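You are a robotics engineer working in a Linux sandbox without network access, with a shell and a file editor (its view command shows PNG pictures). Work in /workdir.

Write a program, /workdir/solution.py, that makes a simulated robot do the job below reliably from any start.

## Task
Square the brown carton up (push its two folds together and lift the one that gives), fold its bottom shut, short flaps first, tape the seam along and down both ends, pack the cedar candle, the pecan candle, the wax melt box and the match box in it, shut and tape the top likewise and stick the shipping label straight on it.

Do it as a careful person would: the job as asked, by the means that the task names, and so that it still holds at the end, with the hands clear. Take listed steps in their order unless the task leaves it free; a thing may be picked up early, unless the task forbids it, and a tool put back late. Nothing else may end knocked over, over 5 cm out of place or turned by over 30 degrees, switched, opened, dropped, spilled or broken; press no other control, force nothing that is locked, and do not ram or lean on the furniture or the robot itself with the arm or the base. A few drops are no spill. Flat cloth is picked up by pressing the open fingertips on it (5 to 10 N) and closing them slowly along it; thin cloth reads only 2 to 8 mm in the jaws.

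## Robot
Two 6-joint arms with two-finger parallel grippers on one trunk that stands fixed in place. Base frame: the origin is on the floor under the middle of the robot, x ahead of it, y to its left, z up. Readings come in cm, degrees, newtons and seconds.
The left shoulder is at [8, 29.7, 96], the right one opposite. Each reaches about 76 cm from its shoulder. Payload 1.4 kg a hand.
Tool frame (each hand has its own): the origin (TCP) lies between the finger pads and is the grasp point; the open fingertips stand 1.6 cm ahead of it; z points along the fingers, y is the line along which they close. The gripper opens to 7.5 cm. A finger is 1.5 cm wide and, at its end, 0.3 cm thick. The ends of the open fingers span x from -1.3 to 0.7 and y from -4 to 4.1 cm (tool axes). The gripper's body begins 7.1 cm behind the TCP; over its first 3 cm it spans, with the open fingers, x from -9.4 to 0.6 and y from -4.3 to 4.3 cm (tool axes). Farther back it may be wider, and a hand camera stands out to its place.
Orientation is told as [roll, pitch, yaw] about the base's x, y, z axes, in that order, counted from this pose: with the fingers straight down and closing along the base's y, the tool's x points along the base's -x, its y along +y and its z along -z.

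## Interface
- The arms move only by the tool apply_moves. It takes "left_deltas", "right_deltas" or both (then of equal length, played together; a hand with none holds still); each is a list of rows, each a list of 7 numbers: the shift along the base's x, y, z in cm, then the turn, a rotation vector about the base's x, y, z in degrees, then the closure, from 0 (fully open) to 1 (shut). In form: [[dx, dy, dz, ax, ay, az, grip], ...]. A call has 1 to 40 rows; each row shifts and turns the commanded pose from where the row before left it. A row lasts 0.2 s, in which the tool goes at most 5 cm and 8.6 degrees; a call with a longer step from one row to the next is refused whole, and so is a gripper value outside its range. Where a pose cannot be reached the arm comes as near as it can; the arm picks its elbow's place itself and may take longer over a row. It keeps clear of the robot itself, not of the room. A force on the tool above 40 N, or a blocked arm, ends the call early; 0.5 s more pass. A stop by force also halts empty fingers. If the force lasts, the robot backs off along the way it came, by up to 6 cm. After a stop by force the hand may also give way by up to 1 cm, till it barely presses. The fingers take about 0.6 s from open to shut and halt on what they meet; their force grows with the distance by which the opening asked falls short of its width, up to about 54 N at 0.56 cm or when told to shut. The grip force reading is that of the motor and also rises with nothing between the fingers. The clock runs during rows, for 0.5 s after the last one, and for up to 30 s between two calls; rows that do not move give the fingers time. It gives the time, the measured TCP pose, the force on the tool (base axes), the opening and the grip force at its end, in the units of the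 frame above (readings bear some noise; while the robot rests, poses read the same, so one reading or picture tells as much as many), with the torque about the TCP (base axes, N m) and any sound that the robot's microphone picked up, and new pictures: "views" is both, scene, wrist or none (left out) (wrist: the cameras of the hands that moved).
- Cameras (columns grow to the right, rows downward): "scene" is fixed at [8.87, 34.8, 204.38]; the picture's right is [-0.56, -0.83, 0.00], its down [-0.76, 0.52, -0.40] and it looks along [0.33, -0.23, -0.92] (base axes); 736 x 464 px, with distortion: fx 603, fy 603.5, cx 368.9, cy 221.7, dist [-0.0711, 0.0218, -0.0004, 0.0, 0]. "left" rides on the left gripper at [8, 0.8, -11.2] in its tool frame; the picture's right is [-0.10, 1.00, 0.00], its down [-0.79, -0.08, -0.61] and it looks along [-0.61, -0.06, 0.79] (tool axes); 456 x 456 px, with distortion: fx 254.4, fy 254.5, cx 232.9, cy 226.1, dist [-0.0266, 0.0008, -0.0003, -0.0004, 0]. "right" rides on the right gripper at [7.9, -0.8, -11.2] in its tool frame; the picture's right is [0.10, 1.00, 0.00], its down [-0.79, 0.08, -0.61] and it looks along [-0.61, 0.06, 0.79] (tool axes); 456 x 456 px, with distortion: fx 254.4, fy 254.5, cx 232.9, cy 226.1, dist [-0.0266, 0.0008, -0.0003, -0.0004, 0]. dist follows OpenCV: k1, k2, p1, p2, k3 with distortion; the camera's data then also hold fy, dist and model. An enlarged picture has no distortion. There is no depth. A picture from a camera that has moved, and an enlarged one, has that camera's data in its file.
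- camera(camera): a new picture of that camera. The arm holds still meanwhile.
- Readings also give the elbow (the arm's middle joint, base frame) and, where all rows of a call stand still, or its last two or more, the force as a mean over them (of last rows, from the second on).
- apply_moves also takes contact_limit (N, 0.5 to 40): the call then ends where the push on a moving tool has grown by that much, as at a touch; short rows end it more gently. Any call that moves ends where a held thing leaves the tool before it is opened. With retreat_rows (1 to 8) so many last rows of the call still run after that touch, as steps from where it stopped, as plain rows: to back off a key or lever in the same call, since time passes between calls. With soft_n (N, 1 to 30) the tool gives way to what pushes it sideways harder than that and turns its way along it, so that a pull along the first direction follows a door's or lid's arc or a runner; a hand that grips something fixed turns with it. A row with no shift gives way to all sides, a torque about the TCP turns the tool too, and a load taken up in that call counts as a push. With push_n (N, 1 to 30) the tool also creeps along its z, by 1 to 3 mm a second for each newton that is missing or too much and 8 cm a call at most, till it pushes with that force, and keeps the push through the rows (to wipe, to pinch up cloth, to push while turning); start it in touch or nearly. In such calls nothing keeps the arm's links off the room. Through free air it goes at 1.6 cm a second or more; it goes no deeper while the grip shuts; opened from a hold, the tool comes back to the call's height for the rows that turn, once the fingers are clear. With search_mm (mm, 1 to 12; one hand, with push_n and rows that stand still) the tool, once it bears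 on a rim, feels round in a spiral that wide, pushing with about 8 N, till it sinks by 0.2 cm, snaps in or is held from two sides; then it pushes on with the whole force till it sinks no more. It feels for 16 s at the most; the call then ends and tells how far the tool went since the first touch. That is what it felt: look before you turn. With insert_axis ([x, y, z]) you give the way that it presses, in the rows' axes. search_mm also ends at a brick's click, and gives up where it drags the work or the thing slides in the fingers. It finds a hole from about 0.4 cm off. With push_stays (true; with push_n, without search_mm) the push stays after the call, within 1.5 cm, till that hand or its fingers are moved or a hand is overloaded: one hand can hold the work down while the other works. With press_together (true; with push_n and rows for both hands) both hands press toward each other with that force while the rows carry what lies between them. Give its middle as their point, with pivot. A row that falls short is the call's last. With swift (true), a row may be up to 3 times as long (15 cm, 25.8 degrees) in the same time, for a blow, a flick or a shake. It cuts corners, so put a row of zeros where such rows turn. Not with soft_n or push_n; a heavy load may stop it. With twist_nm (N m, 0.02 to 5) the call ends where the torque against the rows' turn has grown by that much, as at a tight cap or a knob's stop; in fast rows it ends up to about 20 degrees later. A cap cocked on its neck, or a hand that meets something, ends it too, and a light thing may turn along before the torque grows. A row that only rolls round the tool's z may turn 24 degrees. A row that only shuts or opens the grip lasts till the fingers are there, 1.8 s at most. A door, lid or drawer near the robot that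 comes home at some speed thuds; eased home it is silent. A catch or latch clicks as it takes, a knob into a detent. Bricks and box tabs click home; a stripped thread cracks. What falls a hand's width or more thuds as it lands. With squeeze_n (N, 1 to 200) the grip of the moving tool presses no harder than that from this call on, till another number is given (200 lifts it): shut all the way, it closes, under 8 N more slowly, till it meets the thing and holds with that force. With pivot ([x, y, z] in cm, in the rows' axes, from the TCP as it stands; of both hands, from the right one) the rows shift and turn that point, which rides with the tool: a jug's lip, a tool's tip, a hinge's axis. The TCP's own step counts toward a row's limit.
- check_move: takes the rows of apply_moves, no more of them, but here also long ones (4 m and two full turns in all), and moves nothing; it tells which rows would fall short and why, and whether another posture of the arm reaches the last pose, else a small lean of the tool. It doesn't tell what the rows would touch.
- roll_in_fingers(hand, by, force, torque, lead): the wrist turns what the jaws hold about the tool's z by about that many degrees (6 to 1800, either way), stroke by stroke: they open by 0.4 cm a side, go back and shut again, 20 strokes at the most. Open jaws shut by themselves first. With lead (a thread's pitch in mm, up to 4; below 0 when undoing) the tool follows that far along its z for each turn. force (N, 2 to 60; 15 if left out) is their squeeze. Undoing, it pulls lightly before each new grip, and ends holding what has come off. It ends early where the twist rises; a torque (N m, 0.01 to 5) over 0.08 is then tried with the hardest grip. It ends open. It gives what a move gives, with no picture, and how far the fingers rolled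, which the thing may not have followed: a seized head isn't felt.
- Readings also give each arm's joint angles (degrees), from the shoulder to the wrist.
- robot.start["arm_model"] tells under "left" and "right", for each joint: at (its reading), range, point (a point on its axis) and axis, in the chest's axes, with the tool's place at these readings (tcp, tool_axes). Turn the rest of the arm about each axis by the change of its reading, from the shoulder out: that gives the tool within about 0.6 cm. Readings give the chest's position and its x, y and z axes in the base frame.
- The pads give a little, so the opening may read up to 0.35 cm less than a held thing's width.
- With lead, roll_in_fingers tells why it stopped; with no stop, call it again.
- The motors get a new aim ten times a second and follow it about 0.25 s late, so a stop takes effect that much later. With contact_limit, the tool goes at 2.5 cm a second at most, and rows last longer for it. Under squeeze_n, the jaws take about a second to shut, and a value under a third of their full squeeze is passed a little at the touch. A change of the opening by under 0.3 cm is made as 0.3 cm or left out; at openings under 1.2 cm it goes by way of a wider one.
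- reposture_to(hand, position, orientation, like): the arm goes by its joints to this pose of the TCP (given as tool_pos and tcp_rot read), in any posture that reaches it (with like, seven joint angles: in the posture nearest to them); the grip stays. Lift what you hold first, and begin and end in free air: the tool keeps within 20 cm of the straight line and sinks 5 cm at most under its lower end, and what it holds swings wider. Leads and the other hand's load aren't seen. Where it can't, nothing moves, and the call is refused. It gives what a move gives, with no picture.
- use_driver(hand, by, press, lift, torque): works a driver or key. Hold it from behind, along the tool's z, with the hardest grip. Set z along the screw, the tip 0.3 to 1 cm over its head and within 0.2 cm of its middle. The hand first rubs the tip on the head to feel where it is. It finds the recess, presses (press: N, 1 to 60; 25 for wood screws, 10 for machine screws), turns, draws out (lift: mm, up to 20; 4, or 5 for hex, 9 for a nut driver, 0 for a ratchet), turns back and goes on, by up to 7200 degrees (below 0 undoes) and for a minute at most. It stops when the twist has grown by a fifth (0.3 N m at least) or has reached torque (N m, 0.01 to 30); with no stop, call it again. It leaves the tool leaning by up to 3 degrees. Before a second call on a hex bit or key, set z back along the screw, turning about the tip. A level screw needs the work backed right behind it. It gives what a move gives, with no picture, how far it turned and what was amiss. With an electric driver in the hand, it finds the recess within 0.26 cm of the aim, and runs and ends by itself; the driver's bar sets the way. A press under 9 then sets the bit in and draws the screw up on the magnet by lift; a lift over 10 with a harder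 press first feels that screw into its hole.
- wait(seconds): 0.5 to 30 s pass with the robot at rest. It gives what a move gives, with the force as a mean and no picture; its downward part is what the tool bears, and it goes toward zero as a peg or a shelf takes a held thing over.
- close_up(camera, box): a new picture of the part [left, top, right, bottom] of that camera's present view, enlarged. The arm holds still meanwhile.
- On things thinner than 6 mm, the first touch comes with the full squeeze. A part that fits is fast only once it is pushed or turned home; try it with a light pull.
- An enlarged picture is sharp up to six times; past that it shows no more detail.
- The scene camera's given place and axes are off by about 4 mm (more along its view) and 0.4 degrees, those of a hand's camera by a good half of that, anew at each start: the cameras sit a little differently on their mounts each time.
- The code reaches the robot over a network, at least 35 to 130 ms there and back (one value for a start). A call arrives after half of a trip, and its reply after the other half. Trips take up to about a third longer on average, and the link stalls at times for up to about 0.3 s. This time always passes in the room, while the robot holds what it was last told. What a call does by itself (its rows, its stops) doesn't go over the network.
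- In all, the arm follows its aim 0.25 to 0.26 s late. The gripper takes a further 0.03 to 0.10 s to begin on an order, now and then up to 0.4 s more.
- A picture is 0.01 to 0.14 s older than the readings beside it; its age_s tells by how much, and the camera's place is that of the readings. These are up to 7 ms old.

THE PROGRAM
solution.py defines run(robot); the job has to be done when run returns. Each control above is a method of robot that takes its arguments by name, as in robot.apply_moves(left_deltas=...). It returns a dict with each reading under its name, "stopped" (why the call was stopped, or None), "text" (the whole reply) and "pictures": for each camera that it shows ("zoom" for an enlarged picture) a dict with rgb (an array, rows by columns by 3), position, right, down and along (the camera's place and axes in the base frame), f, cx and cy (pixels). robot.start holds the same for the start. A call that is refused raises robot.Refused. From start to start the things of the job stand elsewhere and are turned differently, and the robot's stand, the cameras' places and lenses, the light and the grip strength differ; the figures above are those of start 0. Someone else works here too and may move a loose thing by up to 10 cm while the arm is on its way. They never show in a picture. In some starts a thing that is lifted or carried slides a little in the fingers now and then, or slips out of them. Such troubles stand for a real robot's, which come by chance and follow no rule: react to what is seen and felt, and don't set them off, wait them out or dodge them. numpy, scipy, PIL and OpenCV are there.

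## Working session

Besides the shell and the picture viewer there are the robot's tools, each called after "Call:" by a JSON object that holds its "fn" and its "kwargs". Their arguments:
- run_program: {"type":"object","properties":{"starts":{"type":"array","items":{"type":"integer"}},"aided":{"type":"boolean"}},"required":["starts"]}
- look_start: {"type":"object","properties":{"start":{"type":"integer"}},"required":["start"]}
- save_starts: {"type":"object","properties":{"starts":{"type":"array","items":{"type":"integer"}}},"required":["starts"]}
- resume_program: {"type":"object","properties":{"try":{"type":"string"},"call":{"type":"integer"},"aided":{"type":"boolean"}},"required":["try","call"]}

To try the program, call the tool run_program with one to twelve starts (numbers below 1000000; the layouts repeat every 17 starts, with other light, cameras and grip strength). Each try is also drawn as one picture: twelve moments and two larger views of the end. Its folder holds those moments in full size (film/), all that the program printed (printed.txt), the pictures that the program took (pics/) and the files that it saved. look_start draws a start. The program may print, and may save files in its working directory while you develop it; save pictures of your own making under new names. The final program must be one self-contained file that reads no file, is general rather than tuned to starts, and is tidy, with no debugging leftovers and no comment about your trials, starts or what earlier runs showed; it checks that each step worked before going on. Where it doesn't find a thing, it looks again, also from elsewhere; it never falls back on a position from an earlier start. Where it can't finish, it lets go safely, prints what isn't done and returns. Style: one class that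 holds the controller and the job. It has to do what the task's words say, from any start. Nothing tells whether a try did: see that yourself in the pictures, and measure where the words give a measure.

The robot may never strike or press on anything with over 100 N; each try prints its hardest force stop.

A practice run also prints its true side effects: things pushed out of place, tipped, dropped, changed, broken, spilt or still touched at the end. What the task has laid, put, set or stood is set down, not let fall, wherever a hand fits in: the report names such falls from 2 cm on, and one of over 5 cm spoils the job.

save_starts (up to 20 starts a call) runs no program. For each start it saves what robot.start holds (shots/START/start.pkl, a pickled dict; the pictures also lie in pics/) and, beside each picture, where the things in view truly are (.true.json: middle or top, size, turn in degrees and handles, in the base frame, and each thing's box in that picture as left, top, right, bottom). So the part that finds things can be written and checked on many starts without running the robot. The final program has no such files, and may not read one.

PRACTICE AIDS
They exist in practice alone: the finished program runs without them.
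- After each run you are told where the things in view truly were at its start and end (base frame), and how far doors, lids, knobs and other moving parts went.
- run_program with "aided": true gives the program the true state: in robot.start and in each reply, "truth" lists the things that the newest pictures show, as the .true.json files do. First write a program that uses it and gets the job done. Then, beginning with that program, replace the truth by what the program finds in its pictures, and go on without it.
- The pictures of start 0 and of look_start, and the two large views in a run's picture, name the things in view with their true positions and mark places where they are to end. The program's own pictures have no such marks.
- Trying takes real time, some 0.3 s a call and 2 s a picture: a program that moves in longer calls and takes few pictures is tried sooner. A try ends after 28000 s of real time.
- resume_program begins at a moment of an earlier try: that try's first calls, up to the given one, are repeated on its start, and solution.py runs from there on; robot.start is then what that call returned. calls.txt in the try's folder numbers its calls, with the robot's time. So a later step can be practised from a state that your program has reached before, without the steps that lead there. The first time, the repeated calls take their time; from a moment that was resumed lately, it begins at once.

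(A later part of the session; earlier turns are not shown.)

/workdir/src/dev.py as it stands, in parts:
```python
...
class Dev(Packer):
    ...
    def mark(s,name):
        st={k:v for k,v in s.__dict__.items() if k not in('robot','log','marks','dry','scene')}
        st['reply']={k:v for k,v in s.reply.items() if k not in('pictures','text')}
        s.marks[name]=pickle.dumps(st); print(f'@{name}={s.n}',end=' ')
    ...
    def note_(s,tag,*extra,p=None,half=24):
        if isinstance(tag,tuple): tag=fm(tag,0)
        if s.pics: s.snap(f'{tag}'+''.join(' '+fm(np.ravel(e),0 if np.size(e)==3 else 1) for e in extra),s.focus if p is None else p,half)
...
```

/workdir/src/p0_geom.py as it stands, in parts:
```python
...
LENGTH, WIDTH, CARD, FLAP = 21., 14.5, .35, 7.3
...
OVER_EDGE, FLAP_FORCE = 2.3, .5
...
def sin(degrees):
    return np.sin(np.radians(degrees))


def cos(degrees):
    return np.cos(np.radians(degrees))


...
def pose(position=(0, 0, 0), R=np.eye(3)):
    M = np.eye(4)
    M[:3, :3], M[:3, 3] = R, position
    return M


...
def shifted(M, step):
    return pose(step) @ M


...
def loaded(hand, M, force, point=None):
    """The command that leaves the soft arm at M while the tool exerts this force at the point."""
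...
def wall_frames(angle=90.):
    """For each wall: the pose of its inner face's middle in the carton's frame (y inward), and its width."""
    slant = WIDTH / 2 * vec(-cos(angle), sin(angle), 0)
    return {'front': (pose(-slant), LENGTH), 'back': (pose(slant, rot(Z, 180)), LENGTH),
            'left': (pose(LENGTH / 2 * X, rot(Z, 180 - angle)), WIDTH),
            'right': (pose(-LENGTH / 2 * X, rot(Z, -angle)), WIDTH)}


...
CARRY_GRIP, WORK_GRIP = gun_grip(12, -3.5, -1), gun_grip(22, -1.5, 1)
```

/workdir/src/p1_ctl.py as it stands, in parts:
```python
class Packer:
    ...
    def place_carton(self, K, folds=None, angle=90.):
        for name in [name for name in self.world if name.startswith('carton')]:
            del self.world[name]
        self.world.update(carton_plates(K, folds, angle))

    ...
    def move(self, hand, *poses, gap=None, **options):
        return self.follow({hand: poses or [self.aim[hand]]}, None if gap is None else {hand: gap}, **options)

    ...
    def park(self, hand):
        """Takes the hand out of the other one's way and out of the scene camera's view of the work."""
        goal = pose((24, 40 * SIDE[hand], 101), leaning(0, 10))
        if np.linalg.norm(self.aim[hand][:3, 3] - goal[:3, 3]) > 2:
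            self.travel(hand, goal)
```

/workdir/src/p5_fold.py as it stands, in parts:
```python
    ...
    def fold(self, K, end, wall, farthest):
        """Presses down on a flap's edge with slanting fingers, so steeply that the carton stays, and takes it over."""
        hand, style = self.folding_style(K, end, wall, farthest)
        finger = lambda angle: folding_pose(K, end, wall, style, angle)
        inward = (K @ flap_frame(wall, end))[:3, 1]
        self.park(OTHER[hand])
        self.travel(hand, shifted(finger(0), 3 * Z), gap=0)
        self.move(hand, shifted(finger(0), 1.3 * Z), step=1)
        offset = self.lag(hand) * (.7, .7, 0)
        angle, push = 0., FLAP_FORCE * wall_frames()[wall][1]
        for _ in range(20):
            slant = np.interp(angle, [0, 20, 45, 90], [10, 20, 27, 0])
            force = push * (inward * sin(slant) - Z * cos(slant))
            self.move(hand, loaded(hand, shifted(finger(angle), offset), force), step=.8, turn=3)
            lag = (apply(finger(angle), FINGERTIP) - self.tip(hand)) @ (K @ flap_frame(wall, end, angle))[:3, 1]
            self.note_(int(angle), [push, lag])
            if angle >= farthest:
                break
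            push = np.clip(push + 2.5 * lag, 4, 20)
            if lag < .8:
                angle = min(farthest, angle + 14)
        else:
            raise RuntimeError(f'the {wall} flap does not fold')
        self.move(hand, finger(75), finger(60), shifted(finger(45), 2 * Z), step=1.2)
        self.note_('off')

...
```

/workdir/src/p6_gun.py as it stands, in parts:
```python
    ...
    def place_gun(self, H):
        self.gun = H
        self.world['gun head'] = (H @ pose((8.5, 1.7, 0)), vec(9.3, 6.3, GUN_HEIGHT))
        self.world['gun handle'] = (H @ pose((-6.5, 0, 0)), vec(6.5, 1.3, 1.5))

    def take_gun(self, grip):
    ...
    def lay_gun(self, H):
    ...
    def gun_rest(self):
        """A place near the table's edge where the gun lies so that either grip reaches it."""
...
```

```bash
cd /workdir; cat src/p1_ctl.py src/p6_gun.py
```

```text
class Packer:
    """The controller of the two arms, and the job."""

    def __init__(self, robot):
        self.robot = robot
        self.reply = robot.start
        self.aim = {hand: self.measured(hand) for hand in SIDE}
        self.sent = dict(self.aim)
        self.weight = {hand: (0., np.zeros(3)) for hand in SIDE}
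        self.closure = {hand: 1. if self.reply[hand + '_finger_force'] > 3 else 1 - self.gap(hand) / 7.5
                        for hand in SIDE}
        self.load = {hand: np.zeros((0, 4)) for hand in SIDE}
        self.world = {'robot': (pose((4.5, 0, 87.8)), vec(12.5, 42.5, 2.5)),
                      'mast': (pose((-4, 0, 150)), vec(7, 7, 62)),
                      'table': (pose((70, 0, TABLE - 20)), vec(50, 120, 20))}
        self.random = np.random.default_rng(0)

    # ---- readings

    def call(self, name, **arguments):
        reply = getattr(self.robot, name)(**arguments)
        if 'left_tool_pos' in reply:
            self.reply = reply
        return reply

    def measured(self, hand):
        turn = Rotation.from_euler('xyz', self.reply[hand + '_tcp_rot'], degrees=True).as_matrix()
        return pose(self.reply[hand + '_tool_pos'], turn @ DOWN)

    def tip(self, hand):
        return apply(self.measured(hand), FINGERTIP)

    def gap(self, hand):
        return self.reply[hand + '_finger_gap']

    def force(self, hand):
        return np.array(self.reply[hand + '_wrist_force'], float)

    def place_carton(self, K, folds=None, angle=90.):
        for name in [name for name in self.world if name.startswith('carton')]:
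            del self.world[name]
        self.world.update(carton_plates(K, folds, angle))

    # ---- moving

    def bearing(self, hand, M):
        """The command that keeps the hand at M under the weight of what it holds."""
        weight, centre = self.weight[hand]
        return loaded(hand, M, weight * Z, apply(M, centre)) if weight else M

    def follow(self, paths, gaps=None, step=2.5, turn=6., hold=1, **options):
        """Takes the hands through their waypoints in step with each other. False if the robot stopped short."""
        for hand, gap in (gaps or {}).items():
            self.closure[hand] = float(np.clip(1 - gap / 7.5, 0, 1))
        paths = {hand: [self.aim[hand], *paths.get(hand, [self.aim[hand]])] for hand in {**paths, **(gaps or {})}}
        rows = in_step(paths, step, turn)
        self.aim.update({hand: poses[-1] for hand, poses in rows.items()})
        rows = {hand: [self.sent[hand]] + [self.bearing(hand, M) for M in poses[1:]] for hand, poses in rows.items()}
        rows = in_step(rows, min(1.5 * step, 4.9), min(1.5 * turn, 8.5))
        rows = {hand: poses + poses[-1:] * hold for hand, poses in rows.items()}
        for first in range(0, max(map(len, rows.values())) - 1, 40):
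            part = {hand: poses[first:first + 41] for hand, poses in rows.items()}
            deltas = {hand + '_deltas': [np.r_[B[:3, 3] - A[:3, 3], rotvec(B[:3, :3] @ A[:3, :3].T),
                                               self.closure[hand]].tolist() for A, B in zip(poses, poses[1:])]
                      for hand, poses in part.items()}
            reply = self.call('apply_moves', **deltas, **options)
            if reply['stopped'] or any('out of reach' in key for key in reply):
                for hand in part:
                    self.aim[hand] = self.sent[hand] = self.measured(hand)
                return False
            self.sent.update({hand: poses[-1] for hand, poses in part.items()})
        return True

    def move(self, hand, *poses, gap=None, **options):
        return self.follow({hand: poses or [self.aim[hand]]}, None if gap is None else {hand: gap}, **options)

    def balls(self, hand, q, gap=None):
        gap = self.gap(hand) if gap is None else gap
        return arm_balls(hand, q, np.vstack([hand_balls(hand, gap), self.load[hand]]))

    def clearances(self, hand, q, gap=None, skip=()):
        """For each of these joint angles: how near the arm comes to each known thing, and to the other arm."""
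        balls = self.balls(hand, q, gap)
        near = [box_gap(balls, box) for name, box in self.world.items() if not name.startswith(tuple(skip))]
        if 'arm' not in skip:
            other = OTHER[hand]
            near.append(arm_gap(balls, self.balls(other, solve_joints(other, self.aim[other])[0])))
        return np.stack(near, -1)

    def room(self, hand, poses, gap=None, skip=('arm',)):
        """The least room along a path in cm, where four degrees from a joint's limit count as one."""
        q, margin = solve_joints(hand, densified(poses))
        leap = np.abs(np.diff(q, axis=0)).max(initial=0)
        return min(margin.min() / 4, (60 - leap) / 4, self.clearances(hand, q, gap, skip).min())

    def rooms(self, hand, paths, gap, skip=(), touched=None, give=0):
        """For many paths of equal length: the least room along each, and the arm's balls at each of their poses.

        Touched lists a box for each pose, which only the fingers may meet. Give: degrees that the wrist needs to press.
        """
        q, margin = solve_joints(hand, np.asarray(paths))
        balls = self.balls(hand, q, gap)
        margin = np.minimum(margin, np.minimum(q - JOINT_LOW, JOINT_HIGH - q)[..., 3:].min(-1) - give)
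        room = np.minimum(margin.min(1), 70 - np.abs(np.diff(q, axis=1)).max((1, 2), initial=0)) / 4
        live = room > -2
        for name, box in self.world.items():
            if not name.startswith(tuple(skip)):
                room[live] = np.minimum(room[live], box_gap(balls[live], box).min(1, initial=9))
        for k, box in enumerate(touched or ()):
            room[live] = np.minimum(room[live], .8 + box_gap(balls[live, k, TIP_BALLS:], box))
        return room, balls

    def way_out(self, hand, M, gap, skip=()):
        """The pose in free air to which a short straight way leads from M, away from all that is near."""
        ways = np.array([*(unit(vec(*v)) for v in itertools.product((-1, 0, 1), (-1, 0, 1), (0, 1)) if any(v)), -M[:3, 2]])
        lengths = np.array([0, .7, 1.5, 2.5, 4, 6, 8.5])
        poses = np.array([[shifted(M, way * length) for length in lengths] for way in ways])
        q, margin = solve_joints(hand, poses)
        near = np.minimum(self.clearances(hand, q, gap, skip), FREE_AIR)
        loss = (np.minimum(near[:, :1], 1.5) - near).clip(0).max(-1) + (min(3, margin[0, 0]) - margin).clip(0)
        score = near.min(-1) - 3 * np.maximum.accumulate(loss, axis=1) - .06 * lengths
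        return poses[np.unravel_index(score.argmax(), score.shape)]

    def plan(self, hand, first, last, gap, skip):
        """Tool poses that lead from the first to the last clear of everything, by way of random waypoints if need be."""
        start, end = solve_joints(hand, np.array([first, last]))[0]
        ends = self.clearances(hand, np.array([start, end]), gap, skip)
        weight = vec(3, 3, 2, 1.3, 1.3, .8)
        for wanted, spread, count in ((3, 0, 0), (3, 15, 1), (3, 30, 1), (2.5, 25, 2), (1.5, 35, 2), (1, 40, 3)):
            middles = np.linspace(start, end, count + 2)[1:-1]
            vias = middles + self.random.normal(size=(120 if count else 1, count, 6)) * spread * 1.5 / weight
            routes = [np.vstack([start, np.clip(via, JOINT_LOW + 6, JOINT_HIGH - 6), end]) for via in vias]
            for route in sorted(routes, key=lambda r: np.linalg.norm(np.diff(r, axis=0) * weight, axis=1).sum()):
                q = np.vstack([np.linspace(a, b, 2 + int(np.linalg.norm((b - a) * weight) / 6))[1:]
                               for a, b in zip(route, route[1:])])
                gone = np.linalg.norm((q[:, None] - (start, end)) * weight, axis=-1)
                least = np.minimum(wanted, (ends - .3 + .02 * gone[..., None]).min(1))
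                if all((self.clearances(hand, q[part], gap, skip) >= least[part]).all()
                       for part in (slice(2, None, 5), slice(None))):
                    return list(arm_frames(hand, q)[0])
        raise RuntimeError(f'no free way for the {hand} hand')

    def travel(self, hand, goal, gap=None, skip=()):
        """Takes the hand out into free air, through it, and in to the goal."""
        if solve_joints(hand, goal)[1] < 0:
            raise RuntimeError(f'the {hand} hand cannot reach its next place')
        widest = max(self.gap(hand), gap or 0)
        for _ in range(3):
            first, last = self.way_out(hand, self.aim[hand], self.gap(hand), skip), self.way_out(hand, goal, widest, skip)
            way, kept = self.plan(hand, first, last, widest, skip), [first]
            for here, after in zip(way, way[1:]):
                if steps_between(kept[-1], after, 4, 8) > 1:
                    kept.append(here)
            if ((np.allclose(first, self.aim[hand]) or self.move(hand, first, step=1.5, hold=0))
                    and self.move(hand, *kept[1:], last, gap=gap, step=4, turn=8)
                    and (np.allclose(last, goal) or self.move(hand, goal, step=1.5))):
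                return
        raise RuntimeError(f'the {hand} hand is held up on its way')

    def park(self, hand):
        """Takes the hand out of the other one's way and out of the scene camera's view of the work."""
        goal = pose((24, 40 * SIDE[hand], 101), leaning(0, 10))
        if np.linalg.norm(self.aim[hand][:3, 3] - goal[:3, 3]) > 2:
            self.travel(hand, goal)

    # ---- handling the tape gun

    def place_gun(self, H):
        self.gun = H
        self.world['gun head'] = (H @ pose((8.5, 1.7, 0)), vec(9.3, 6.3, GUN_HEIGHT))
        self.world['gun handle'] = (H @ pose((-6.5, 0, 0)), vec(6.5, 1.3, 1.5))

    def take_gun(self, grip):
        self.travel('left', backed(self.gun @ grip, 9), gap=4.5)
        self.place_gun(self.look_at_gun())
        at = self.gun @ grip
        self.move('left', backed(at, 4), step=1.5)
        self.move('left', shifted(at, self.lag('left')), step=1.5)
        self.move('left', gap=0, hold=3, squeeze_n=200)
        if not 1.6 < self.gap('left') < 3 and not self.dry:
            raise RuntimeError('the gun is not in the hand')
        del self.world['gun head'], self.world['gun handle']
        self.grip = grip
        self.weight['left'] = (GUN_WEIGHT, apply(inverse(grip), GUN_CENTRE))
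        self.load['left'] = moved_balls(inverse(grip), GUN_BALLS)
        self.move('left', shifted(at, 7 * Z), step=1.2)

    def lay_gun(self, H):
        at = H @ self.grip
        self.travel('left', shifted(at, 7 * Z))
        self.move('left', shifted(at, 2 * Z), step=1.5)
        at = shifted(at, self.lag('left') * (1, 1, 0))
        self.move('left', at, step=.7)
        self.weight['left'] = (0., np.zeros(3))
        self.move('left', at, step=.7)
        self.move('left', gap=4.5, hold=3)
        self.load['left'] = np.zeros((0, 4))
        self.move('left', backed(at, 9))
        self.place_gun(H)

    def gun_rest(self):
        """A place near the table's edge where the gun lies so that either grip reaches it."""
        def room(H):
            balls = moved_balls(H, GUN_BALLS)
            clear = min(box_gap(balls, box) for name, box in self.world.items() if not name.startswith(('table', 'gun')))
            hands = [self.room('left', [backed(H @ grip, 9), H @ grip, shifted(H @ grip, 7 * Z)], 4.5, ('arm', 'gun', 'table'))
                     for grip in (CARRY_GRIP, WORK_GRIP)]
            return min(2, clear, *hands) + .02 * H[0, 3]
        y = self.gun[1, 3]
        return self.best([pose((self.edge + x, y + aside, TABLE + GUN_HEIGHT), rot(Z, yaw)) for x in (2, 4, 7, 10)
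                          for aside in (0, 2, 4, 6, 8) for yaw in (-15, -22, -29, -36, -43)], room, 'lay the gun down')
```

```bash
cd /workdir; cat src/dev.py; cat dev/e16.py dev/b.sh dev/s3.py; cat dev/dry.py
```

```text
# ================= development only =================
import pickle
np.set_printoptions(precision=2, suppress=True, linewidth=200)
KPTS={'brown carton':('centre',(0,-7.42,0)),'brown carton back wall':('centre',(0,7.42,0)),'brown carton left wall':('centre',(10.68,0,0)),'brown carton right wall':('centre',(-10.68,0,0))}
for _e,_s in (('top',1),('bottom',-1)):
    for _n,_p in (('front',(0,-7.42,5.1)),('back',(0,7.42,5.1)),('left',(10.68,0,4.7)),('right',(-10.68,0,4.7))): KPTS[f'brown carton {_n} {_e} flap']=('pivot',(_p[0],_p[1],_s*_p[2]))
OFF={0:(0,0),1:(-10,-5),2:(5,-5),3:(5,5),4:(0,5),5:(5,-5),6:(-5,0),7:(-5,0),8:(-10,-5),9:(-10,0),10:(0,-5),11:(-5,-5),12:(-5,5),13:(-5,5),14:(-10,-5),15:(0,-5),16:(0,10)}
LABELS=[(50.9,-29.5),(40.9,-34.5),(54.4,-29.1),(53.7,-23.6),(48.6,-24.2),(49.3,-35.9),(45.6,-27.3),(40.5,-33.5),(34.3,-35.1),(39.3,-30.5),(50.9,-29.9),(41.3,-33.6),(47.6,-23.4),(44.9,-26.5),(34.1,-33.3),(46.9,-34.2),(50.9,-19.5)]
def rpy(r,p,y): return Rotation.from_euler('xyz',[r,p,y],degrees=True).as_matrix()@DOWN
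def fm(v,n=1): return '['+' '.join(f'{x:.{n}f}'.replace('-0.0','0.0') if n else str(int(round(x))) for x in v)+']'
class Dev(Packer):
    def __init__(s,robot):
        s.T={}; s.now={}; s.n=0; s.scene=None; s.dry=type(robot).__name__=='Dry'; s.note(robot.start); s.log=[]; super().__init__(robot)
        s.marks={}
        if 'STATE' in globals():
            import base64,zlib; s.__dict__.update(pickle.loads(zlib.decompress(base64.b85decode(STATE))))
        if s.dry: robot.ctl=s
    def mark(s,name):
        st={k:v for k,v in s.__dict__.items() if k not in('robot','log','marks','dry','scene')}
        st['reply']={k:v for k,v in s.reply.items() if k not in('pictures','text')}
        s.marks[name]=pickle.dumps(st); print(f'@{name}={s.n}',end=' ')
    def note(s,r):
        if r.get('truth'): s.now={t['name']:t for t in r['truth']}; s.T.update(s.now)
    def call(s,name,**a):
        r=super().call(name,**a); s.n+=1; s.note(r); s.log.append({k:v for k,v in r.items() if k not in('pictures','text')})
        short=[(k[:5],r[k]) for k in r if 'out of reach' in k]
        if r.get('stopped') or short: print(f'  #{s.n} STOP',r.get('stopped'),short)
        if 'sound' in ' '.join(r): print(f'  #{s.n} SOUND',[r[k] for k in r if 'sound' in k])
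        return r
    def ang(s,n): return s.now.get('brown carton '+n,{}).get('now')
    def lw(s):
        return s.ang('left wall') or s.ang('right wall') or (180-s.ang('back wall') if s.ang('back wall') else 90)
    def K(s):
        th=s.lw(); a=[];b=[]
        for t in s.now.values():
            if t['name'] in KPTS: k,p=KPTS[t['name']]; a.append((p[0]-p[1]*cos(th),p[1]*sin(th),p[2])); b.append(t[k])
        a=np.array(a,float);b=np.array(b,float)
        R=Rotation.align_vectors(b-b.mean(0),a-a.mean(0))[0].as_matrix()
        return pose(b.mean(0)-R@a.mean(0),R)
    def state(s):
        o=sorted(''.join(w[0] for w in n.split()[2:4])+f"={t['now']:.0f}" for n,t in s.now.items() if 'flap' in n and abs(t['now'])>1.5)
        try: K=s.K(); o.append(f"w={s.lw():.0f} K{fm(K[:3,3])} x{heading(K[:3,0]):.0f}"+(f"/{K[2,0]:.2f} z{fm(K[:3,2],2)}" if abs(K[2,2])<.9995 else ''))
        except Exception: pass
        g=s.now.get('red tape gun')
        if g: o.append(f"gun{fm(g['centre'])}y{g['yaw']:.0f}t{g['tilt']:.0f}")
        return ' '.join(o)
    def say(s,tag,hs=tuple(SIDE),extra=''):
        o=f'#{s.n} {tag}'
        for h in hs: o+=f" |{h[0]} {fm(s.tip(h))} F{fm(s.force(h),0)}"+(f' g{s.gap(h):.1f}' if s.gap(h)>.05 else '')
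        print(o,extra)
    def snap(s,tag,p=(45,0,88),half=24,hs=tuple(SIDE)):
        if s.scene is None: s.scene=s.call('camera',camera='scene')['pictures']['scene']
        sc=s.scene; u=project(sc,p); k=half*sc['f']/np.linalg.norm(np.array(p)-sc['position'])
        pic=s.call('close_up',camera='scene',box=[int(v) for v in (max(0,u[0]-k*1.3),max(0,u[1]-k*.85),min(735,u[0]+k*1.3),min(463,u[1]+k*.85))])['pictures']['zoom']
        s.say(tag,hs,s.state()); return pic
    def note_(s,tag,*extra,p=None,half=24):
        if isinstance(tag,tuple): tag=fm(tag,0)
        if s.pics: s.snap(f'{tag}'+''.join(' '+fm(np.ravel(e),0 if np.size(e)==3 else 1) for e in extra),s.focus if p is None else p,half)
    def log_(s,what,o,room):
        o=np.array(o,float); print(f'<{what}:',(fm(o[:3,3])+f'{heading(o[:,0]):.0f}') if o.shape==(4,4) else fm(o.ravel(),0),f'{room:.1f}>',end=' ')
    pics=True; focus=(45,-2,84)
    def truth_world(s,i):
        ox,oy=OFF[i%17]; T=s.T
        s.world['table']=(pose((80+ox,0,56)),vec(50,120,20))
        s.world['board']=(pose((66.6+ox+7.5,4+oy,88.5),rot(Y,31)),vec(.3,21,14.6))
        l=T['shipping label']; R=rot(Z,l['yaw']+90); s.world['feeder']=(pose(vec(*l['centre'][:2],79.75)+R@vec(1.4,0,0),R),vec(7.2,6,3.75))
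        its=[T[n] for n in('cedar candle','pecan candle','wax melt box','match box')]
        for t in its: s.world['item '+t['name']]=(pose(t['centre'],rot(Z,t['yaw'])),vec(*t['size'])/2)
        s.world['tray']=(pose((*np.mean([t['centre'] for t in its],0)[:2],76.6),rot(Z,its[0]['yaw'])),vec(9.5,8.5,.6))
        s.world['shirt']=(pose((45+ox,70+oy,80)),vec(9,10,5))
        s.world['gun']=(pose((50+ox,49+oy,78.9)),vec(16,7,2.9)); s.edge=30+ox; s.bench=vec(np.interp(ox,[-10,5],[42,48]),oy*.7-1,76)
    def flat(s):
        t=s.now.get('brown carton left wall') or s.T['brown carton left wall']; a=vec(*t['axis']); a=a*np.sign(a[0])
        yaw=s.now['brown carton']['yaw']+90 if 'brown carton' in s.now else heading(a); R=rot(Z,yaw)
        return pose(vec(*t['centre'][:2],76)-3.3*R[:,1],R)
    def eye(s,h): return s.call('camera',camera=h)['pictures'][h]
    def look_at_gun(s):
        if s.dry: return s.gun
        s.eye('left'); return gunH(s)
    def find_start(s):
        l=s.T['shipping label']['centre']
        return min(range(17),key=lambda i:np.linalg.norm(vec(*LABELS[i])-l[:2]))
    def world5(s,off=(5,-5),label=((49.3,-35.9),-28),tray=((57.9,25),-1)):
        s.world['table']=(pose((80+off[0],0,56)),vec(50,120,20))
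        s.world['board']=(pose((66.6+off[0]+7.5,4+off[1],88.5),rot(Y,31)),vec(.3,21,14.6))
        R=rot(Z,label[1]); s.world['feeder']=(pose(vec(*label[0],79.75)+R@vec(1.4,0,0),R),vec(7.2,6,3.75))
        s.world['tray']=(pose((*tray[0],78.1),rot(Z,tray[1])),vec(8.5,9.5,2.1))
    def box(s,K,th=90,hz=12.4,name='carton'):
        s.world[name]=(K,vec(10.85+7.4*abs(cos(th)),7.6*sin(th),hz))
def upside(x,y,az,up=-1):
    return pose((x,y,88.4 if up<0 else 81.5),axes(up*Z,rot(Z,az)@X))
def run(robot):
    c=Dev(robot)
    try: experiment(c)
    finally:
        if not c.dry: pickle.dump(c.log,open('replies.pkl','wb')); pickle.dump(c.marks,open('marks.pkl','wb'))
def G1(phi=12,x=-3.5): return pose((x,0,0),axes(vec(sin(phi),0,-cos(phi)),-X))
def G2(phi=22,x=-1.5): return pose((x,0,0),axes(vec(sin(phi),0,-cos(phi)),X))
def gunH(c):
    g=c.T['red tape gun']; R=rot(Z,g['yaw']); return pose(vec(*g['centre'])+R@vec(-2.4,-1.7,0),R)
def gunat(C,s,h,g):
    R=np.column_stack([vec(sin(g),0,-cos(g)),vec(-cos(g),0,-sin(g)),vec(0,1,0)])
    return C@pose(vec(s,0,h)-R@ROLLER,R)
def view(hand,target,az,down,dist):
    d=vec(cos(az)*cos(down+13),sin(az)*cos(down+13),-sin(down+13)); R=axes(d,-Z+vec(-cos(az),-sin(az),0))
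    return pose(vec(*target)-dist*(R@vec(-.22,0,.975))-R@vec(8,.8*SIDE[hand],-11.2),R)
def gunballs(G):
    pts=[(x,0,0,1.8) for x in (-12,-9,-6,-3)]+[(6.15,2.7,0,5.6),(2,0,0,3.5),(12,-1.5,0,3.3),(16,-3,1.6,1.6),(16,-3,-1.6,1.6)]
    return np.array([[*apply(inverse(G),p[:3]),p[3]] for p in pts])
def zoom(c,cam,p,half):
    pic=c.eye(cam)
    u=project(pic,p); k=half*pic['f']/np.linalg.norm(np.array(p)-pic['position']); h,w=pic['rgb'].shape[:2]
    if not c.dry: return c.call('close_up',camera=cam,box=[int(v) for v in (max(0,u[0]-k),max(0,u[1]-k),min(w-1,u[0]+k),min(h-1,u[1]+k))])['pictures']['zoom']
def experiment(c):
    K=c.K(); c.focus=(48,-5,94)
    folds={('left',-1):90,('right',-1):90}
    c.place_carton(K,folds); c.travel('left',pose((25,35,105),rpy(0,-10,0))); c.crease(K,-1,'right',0,hold=6); K=c.K(); c.mark('creased')
    c.place_carton(K,folds); c.fold_pair(K,-1,('front','back'),{('left',-1):90,('right',-1):90},96); c.mark('long')
    c.place_carton(K,{**folds,('front',-1):50,('back',-1):50})
    c.travel('right',pose((25,-35,98),rpy(0,0,0)))
    c.note_('look')
    del c.world['gun']; c.place_gun(pose((52.6,41.8,78.9))); c.home=c.gun
    rest=c.gun_rest()
    c.take_gun(CARRY_GRIP); c.lay_gun(rest); c.take_gun(WORK_GRIP); c.note_('gun',p=(45,45,85)); c.mark('gun')
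#!/bin/bash
# b.sh experiment.py [RUN:mark]
cd /workdir; cat src/p[0-8]*.py src/dev.py "$1" > solution.py
if [ -n "$2" ]; then python3 - "$2" >> solution.py <<'PY'
import sys,glob,pickle,zlib,base64
r,m=sys.argv[1].split(':'); d=sorted(glob.glob('/workdir/runs/*'))[-1] if r=='L' else glob.glob(f'/workdir/runs/{r}*')[0]
b=pickle.load(open(d+'/marks.pkl','rb'))[m]; print('STATE=',base64.b85encode(zlib.compress(b)))
print('resume',d.split('/')[-1],pickle.loads(b)['n'],file=sys.stderr)
PY
fi
python3 -c "import ast;ast.parse(open('solution.py').read())"
exec(open('/workdir/dev/lib.py').read())
class R0:
    def __init__(s,i):
        s.start=pickle.load(open(f'/workdir/shots/{i}/start.pkl','rb')); s.start['truth']=list(truth_of(i).values())
if __name__=='__main__':
  for i in range(17):
    c=Dev(R0(i)); c.truth_world(i); F=c.flat(); yaw=heading(F[:,0])
    out=f'{i:2d} F{fm(F[:2,3])} {yaw:4.0f} edge{c.edge} '
    for hand,y0,leans in (('left',11.2+1,(-27,)),('right',-25.4-1,(0,))):
        best=[]
        for x in (-3,0,3):
            for o in (-10,0,10,20,30):
                for l in leans:
                    M=tip_pose(apply(F,(x,y0,0)),leaning(yaw,o,l))
                    q,m=solve_joints(hand,np.array([M,shifted(M,6*Z)]))
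                    n=c.clearances(hand,q,0,skip=('arm','table','tray'))
                    n['j']=m.min()/4; k=min(n,key=n.get); best.append((n[k],x,o,k,c.clearances(hand,q,0)['tray']))
        b=max(best); out+=f'| {hand} {b[0]:.1f} x{b[1]} o{b[2]} {b[3]} tray{b[4]:.1f}'
    print(out)
#!/usr/bin/env python3
"""kinematic dry run of solution.py: dry.py START | dry.py RUN:CALL [-v]"""
import io,contextlib,os,sys
exec(open('/workdir/dev/lib.py').read())
class Dry:
    class Refused(Exception): pass
    def __init__(s,arg):
        i=int(arg)%17; s.start=pickle.load(open(f'/workdir/shots/{i}/start.pkl','rb')); s.start['truth']=list(truth_of(i).values())
        if 'STATE' in ns:
            import base64,zlib; st=pickle.loads(zlib.decompress(base64.b85decode(ns['STATE']))); s.start.update(st['reply']); s.start['truth']=list(st['now'].values())
        s.n=0; s.msg=[]; s.ctl=None
        s.M={h:pose(s.start[h+'_tool_pos'],rpy(*s.start[h+'_tcp_rot'])) for h in SIDE}; s.g={h:s.start[h+'_finger_gap'] for h in SIDE}
        if 'STATE' in ns: s.M=dict(st['sent'])
    def sag(s,h):
        w,p=s.ctl.weight[h]; return loaded(h,s.M[h],-w*Z,apply(s.M[h],p)) if w else s.M[h]
    def reply(s):
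        r=dict(s.start); r['stopped']=None; r['text']=''
        for k in [k for k in r if 'out of reach' in k]: del r[k]
        for h in SIDE:
            M=s.sag(h); r[h+'_tool_pos']=list(M[:3,3]); r[h+'_tcp_rot']=list(Rotation.from_matrix(M[:3,:3]@DOWN).as_euler('xyz',degrees=True)); r[h+'_finger_gap']=s.g[h]
        r['pictures']=dict(s.start['pictures'],zoom=s.start['pictures']['scene']); return r
    def apply_moves(s,left_deltas=None,right_deltas=None,**kw):
        s.n+=1; D={h:d for h,d in zip(SIDE,(left_deltas,right_deltas)) if d}; W={}; c=s.ctl
        def w(k,v,lim):
            if v<lim: W[k]=min(W.get(k,99),round(float(v),1))
        for i in range(len(next(iter(D.values())))):
            for h,d in D.items():
                r=d[i]; assert np.linalg.norm(r[:3])<=5 and np.linalg.norm(r[3:6])<=8.6
                s.M[h]=pose(s.M[h][:3,3]+r[:3],Rotation.from_rotvec(r[3:6],degrees=True).as_matrix()@s.M[h][:3,:3]); s.g[h]=7.5*(1-r[6])
            Q={h:solve_joints(h,s.sag(h)) for h in SIDE}; B={h:c.balls(h,Q[h][0],s.g[h]) for h in SIDE}
            for h in D:
                q,m=Q[h]; w(f'{h[0]}:j{np.minimum(q-JOINT_LOW,JOINT_HIGH-q).argmin()}',m,4)
                for k,b in c.world.items(): w(f'{h[0]}:{k}',box_gap(B[h],b),1.5 if k in('robot','mast') else .5)
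            w('arms',arm_gap(B['left'],B['right']),1.5)
        if W: s.msg.append(f'{c.n+1}:'+' '.join(f'{k}={v}' for k,v in W.items()))
        return s.reply()
    def camera(s,**k): s.n+=1; return s.reply()
    close_up=wait=camera
if __name__=='__main__':
    os.chdir('/tmp'); ns={}; exec(open('/workdir/solution.py').read(),ns)
    d=Dry(sys.argv[1])
    try:
        with contextlib.redirect_stdout(sys.stdout if '-v' in sys.argv else io.StringIO()): ns['run'](d)
    finally: print(' | '.join(d.msg) or 'clear', f'({d.n} calls)')
```

```bash
cd /workdir; python3 - <<'E'
import re
s=open('src/p5_fold.py').read()
a=s.index("        angle, push = 0., FLAP_FORCE"); b=s.index("        self.move(hand, finger(75)")
s=s[:a]+'''        for angles in ((0, 10), (20, 30), (45, 60), (75, farthest)):
            path = []
            for angle in angles:
                push = wall_frames()[wall][1] / LENGTH * np.interp(angle, [0, 10, 25, 45, 90], [13, 16, 15, 11, 10])
                slant = np.interp(angle, [0, 20, 45, 90], [8, 12, 15, 0])
                path.append(loaded(hand, shifted(finger(angle), offset), push * (inward * sin(slant) - Z * cos(slant))))
            self.move(hand, *path, step=.6, turn=3)
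            self.note_(int(angle))
'''+s[b:]
open('src/p5_fold.py','w').write(s)
E
cat > dev/e19.py <<'E'
def experiment(c):
    c.focus=(48,-5,94)
    folds={('left',-1):90,('right',-1):90}
    for w in ('front','back'):
        K=c.K(); c.place_carton(K,folds); c.fold(K,-1,w,95); folds[w,-1]=50
    c.place_carton(c.K(),folds); c.mark('long')
    c.park('right')
    del c.world['gun']; c.place_gun(pose((52.6,41.8,78.9))); c.home=c.gun
    rest=c.gun_rest()
    c.take_gun(CARRY_GRIP); c.lay_gun(rest); c.take_gun(WORK_GRIP); c.note_('gun',p=(45,45,85)); c.mark('gun')
E
dev/b.sh dev/e19.py 040:creased; python3 dev/dry.py 5
```

```text
109:l:j3=4.0 | 112:l:carton front -1=-1.5 l:carton front=-0.4 l:carton left -1=0.1 | 115:l:carton front=-0.4 l:carton front -1=-1.0 l:carton left -1=0.1 | 117:l:carton front -1=-0.4 l:carton left -1=-0.3 | 119:l:carton front -1=-0.9 l:carton left -1=-1.1 | 121:l:carton front -1=-0.8 l:carton left -1=-1.0 | 128:r:carton back -1=-0.5 r:carton front -1=-1.5 r:carton right -1=-0.8 | 130:r:carton front -1=-1.4 r:carton right -1=-0.7 | 132:r:carton front -1=-1.2 r:carton right -1=-0.7 | 134:r:carton front -1=-1.0 r:carton right -1=0.5 r:carton back -1=-1.5 | 136:r:carton back -1=-0.4 | 142:l:gun head=-0.4 | 143:l:gun head=-0.4 l:gun handle=-1.4 | 144:l:table=-2.1 | 148:l:table=-0.3 | 149:l:table=-0.2 | 150:l:table=-0.2 | 154:l:gun head=-0.4 | 155:l:gun head=-0.4 l:gun handle=-1.4 | 156:l:table=-1.0 (50 calls)resume 040_start5 107
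```

Call:
{"fn": "resume_program", "kwargs": {"try": "040_start5", "call": 107, "aided": true}}

```text
start 5: the program ran to its end; ended at 275 s after 51 calls; force stops 0; side effects: order gun is still touched; picture: runs/047_start5/film.png
truly, at the start (base frame, cm): brown carton middle [46.2, 3.0, 76.2], turned -92.0 degrees; cedar candle middle [62.0, 29.4, 78.3], turned -91.0 degrees; brown carton inside top [41.7, 3.2, 83.6], turned -92.0 degrees; pecan candle middle [54.0, 20.6, 78.3], turned -91.0 degrees; wax melt box middle [62.0, 20.4, 77.8], turned -91.0 degrees; match box middle [54.0, 29.7, 77.5], turned -91.0 degrees; shipping label middle [49.3, -35.9, 83.5], turned -118.0 degrees; brown carton back bottom flap middle [36.8, -11.1, 77.1], turned to 0.0 degrees (shut 90.0, open 0.0); brown carton back wall middle [45.6, -11.5, 77.1], turned to 178.0 degrees (shut 90.0, open 0.0); brown carton front bottom flap middle [37.5, 3.4, 76.2], turned to 0.0 degrees (shut 90.0, open 0.0); brown carton left bottom flap middle [38.0, 6.6, 76.8], turned to 0.0 degrees (shut 90.0, open 0.0); brown carton left wall middle [46.3, 6.3, 76.8], turned to 2.0 degrees (shut 90.0, open 0.0); brown carton back top flap middle [54.3, -11.8, 77.1], turned to 0.0 degrees (shut 90.0, open 0.0); brown carton front top flap middle [55.0, 2.6, 76.2], turned to 0.0 degrees (shut 90.0, open 0.0); brown carton left top flap middle [54.7, 5.9, 76.8], turned to 0.0 degrees (shut 90.0, open 0.0); teal t-shirt middle [49.1, 63.9, 79.1], its own corners (two of the hem, then the upper outer ends) [[45.9, 62.8, 76.9], [48.5, 62.2, 76.1], [54.9, 55.3, 76.1], [46.4, 73.9, 76.2]], the middle of its top edge [53.4, 65.6, 76.2], 21% lying open
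truly, at the end (base frame, cm): brown carton middle [42.9, -1.5, 88.4], turned -96.0 degrees; cedar candle middle [62.0, 29.4, 78.3], turned -91.0 degrees; brown carton inside top [50.3, -2.4, 92.9], turned -96.0 degrees; pecan candle middle [54.0, 20.6, 78.3], turned -91.0 degrees; wax melt box middle [62.0, 20.4, 77.8], turned -91.0 degrees; match box middle [54.0, 29.7, 77.5], turned -91.0 degrees; shipping label middle [49.3, -35.9, 83.5], turned -118.0 degrees; red tape gun middle [39.6, 48.4, 85.3], turned -47.0 degrees; teal t-shirt middle [49.1, 63.9, 79.1], its own corners (two of the hem, then the upper outer ends) [[45.9, 62.8, 76.9], [48.5, 62.2, 76.1], [54.9, 55.3, 76.1], [46.4, 73.9, 76.2]], the middle of its top edge [53.4, 65.6, 76.2], 21% lying open; top left desk drawer middle [50.5, 59.6, 59.5], slid to 0.0 (shut 0.0, open 29.7); order tray middle [57.9, 25.0, 76.6], turned -91.0 degrees; label feeder middle [51.6, -37.1, 79.7], turned -118.0 degrees; folded booklet middle [71.0, 53.0, 76.1], turned 5.0 degrees; brown carton right wall middle [49.1, -13.2, 88.4], turned to 88.2 degrees (shut 90.0, open 0.0); folded booklet middle [70.0, 70.0, 76.1], turned -6.0 degrees; brown carton right bottom flap middle [49.6, -9.6, 92.9], turned to 92.1 degrees (shut 90.0, open 0.0)
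truly, parts that move: brown carton back bottom flap turns from 90 (shut) to 0 (open) degrees: 0 at the start, -0.9 to 90.4 on the way, 51.6 at the end; brown carton back wall turns from 90 (shut) to 0 (open) degrees: 178 at the start, 87.5 to 178 on the way, 91.8 at the end; brown carton front bottom flap turns from 90 (shut) to 0 (open) degrees: 0 at the start, 0 to 51.5 on the way, 24.6 at the end; brown carton left bottom flap turns from 90 (shut) to 0 (open) degrees: 0 at the start, 0 to 91.4 on the way, 91.3 at the end; brown carton left wall turns from 90 (shut) to 0 (open) degrees: 2 at the start, 2 to 92.5 on the way, 88.2 at the end; brown carton back top flap turns from 90 (shut) to 0 (open) degrees: 0 at the start, -0.2 to 4.4 on the way, 1.6 at the end; brown carton front top flap turns from 90 (shut) to 0 (open) degrees: 0 at the start, -5 to 4.5 on the way, -0.4 at the end; brown carton left top flap turns from 90 (shut) to 0 (open) degrees: 0 at the start, 0 to 0 on the way, -0 at the end
<left: [0 0 20 45 180 53] 0.8> #114 10 |l [38.0 -3.4 98.6] F[-1 0 13] |r [24.9 -40.4 99.5] F[2 0 2] g6.0 fb=22 lb=91 rb=92 w=87 K[44.9 -2.4 88.4] x88
#116 30 |l [39.4 -2.8 95.2] F[-4 0 5] |r [24.9 -40.4 99.5] F[1 -1 2] g6.0 fb=52 lb=91 rb=92 w=87 K[45.6 -2.4 88.4] x88
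#118 60 |l [41.1 -3.2 94.9] F[0 1 10] |r [24.9 -40.4 99.5] F[1 0 0] g6.0 fb=50 ft=-3 lb=91 rb=92 w=88 K[47.4 -2.6 88.4] x88
#120 95 |l [41.6 -4.0 94.6] F[-1 4 14] |r [24.9 -40.4 99.5] F[1 0 2] g6.0 fb=48 ft=-5 lb=91 rb=92 w=92 K[48.4 -3.0 88.4] x85
#122 off |l [40.0 -4.2 99.8] F[-4 2 -2] |r [24.9 -40.4 99.5] F[2 0 1] g6.0 fb=26 lb=91 rb=92 w=92 K[49.8 -3.4 88.4] x83
<right: [0 -50 -10 30 30 57] 0.9> #128 10 |l [24.5 40.0 99.7] F[2 1 0] |r [58.0 -3.2 98.5] F[2 0 17] bb=8 fb=26 lb=91 rb=92 w=90 K[49.6 -3.0 88.4] x83
#130 30 |l [24.5 40.0 99.7] F[2 0 2] |r [52.0 -3.0 92.6] F[0 0 7] bb=90 fb=25 ft=4 lb=91 rb=92 w=88 K[49.6 -3.2 88.4] x83
#132 60 |l [24.5 40.0 99.7] F[2 0 1] |r [51.3 -3.2 92.8] F[0 0 5] bb=90 fb=25 ft=4 lb=91 rb=92 w=87 K[49.0 -3.3 88.4] x83
#134 95 |l [24.5 40.0 99.7] F[2 0 2] |r [51.8 -3.1 93.1] F[-5 -4 9] bb=90 bt=4 fb=25 lb=91 rb=92 w=87 K[49.6 -3.3 88.4] x83
#136 off |l [24.5 40.0 99.7] F[1 0 0] |r [55.1 -2.3 99.2] F[2 1 0] bb=52 bt=2 fb=25 lb=91 rb=92 w=88 K[50.2 -2.6 88.4] x84
@long=136 <lay the gun down: [37.0 49.8 78.9]-43 2.4> #158 gun |l [36.3 49.8 84.0] F[1 1 -5] g2.2 |r [25.1 -40.4 99.4] F[0 0 -1] rb=92 w=88 K[50.3 -2.6 88.5] x84 gun[39.6 48.4 85.3]y-47t1
@gun=158
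```

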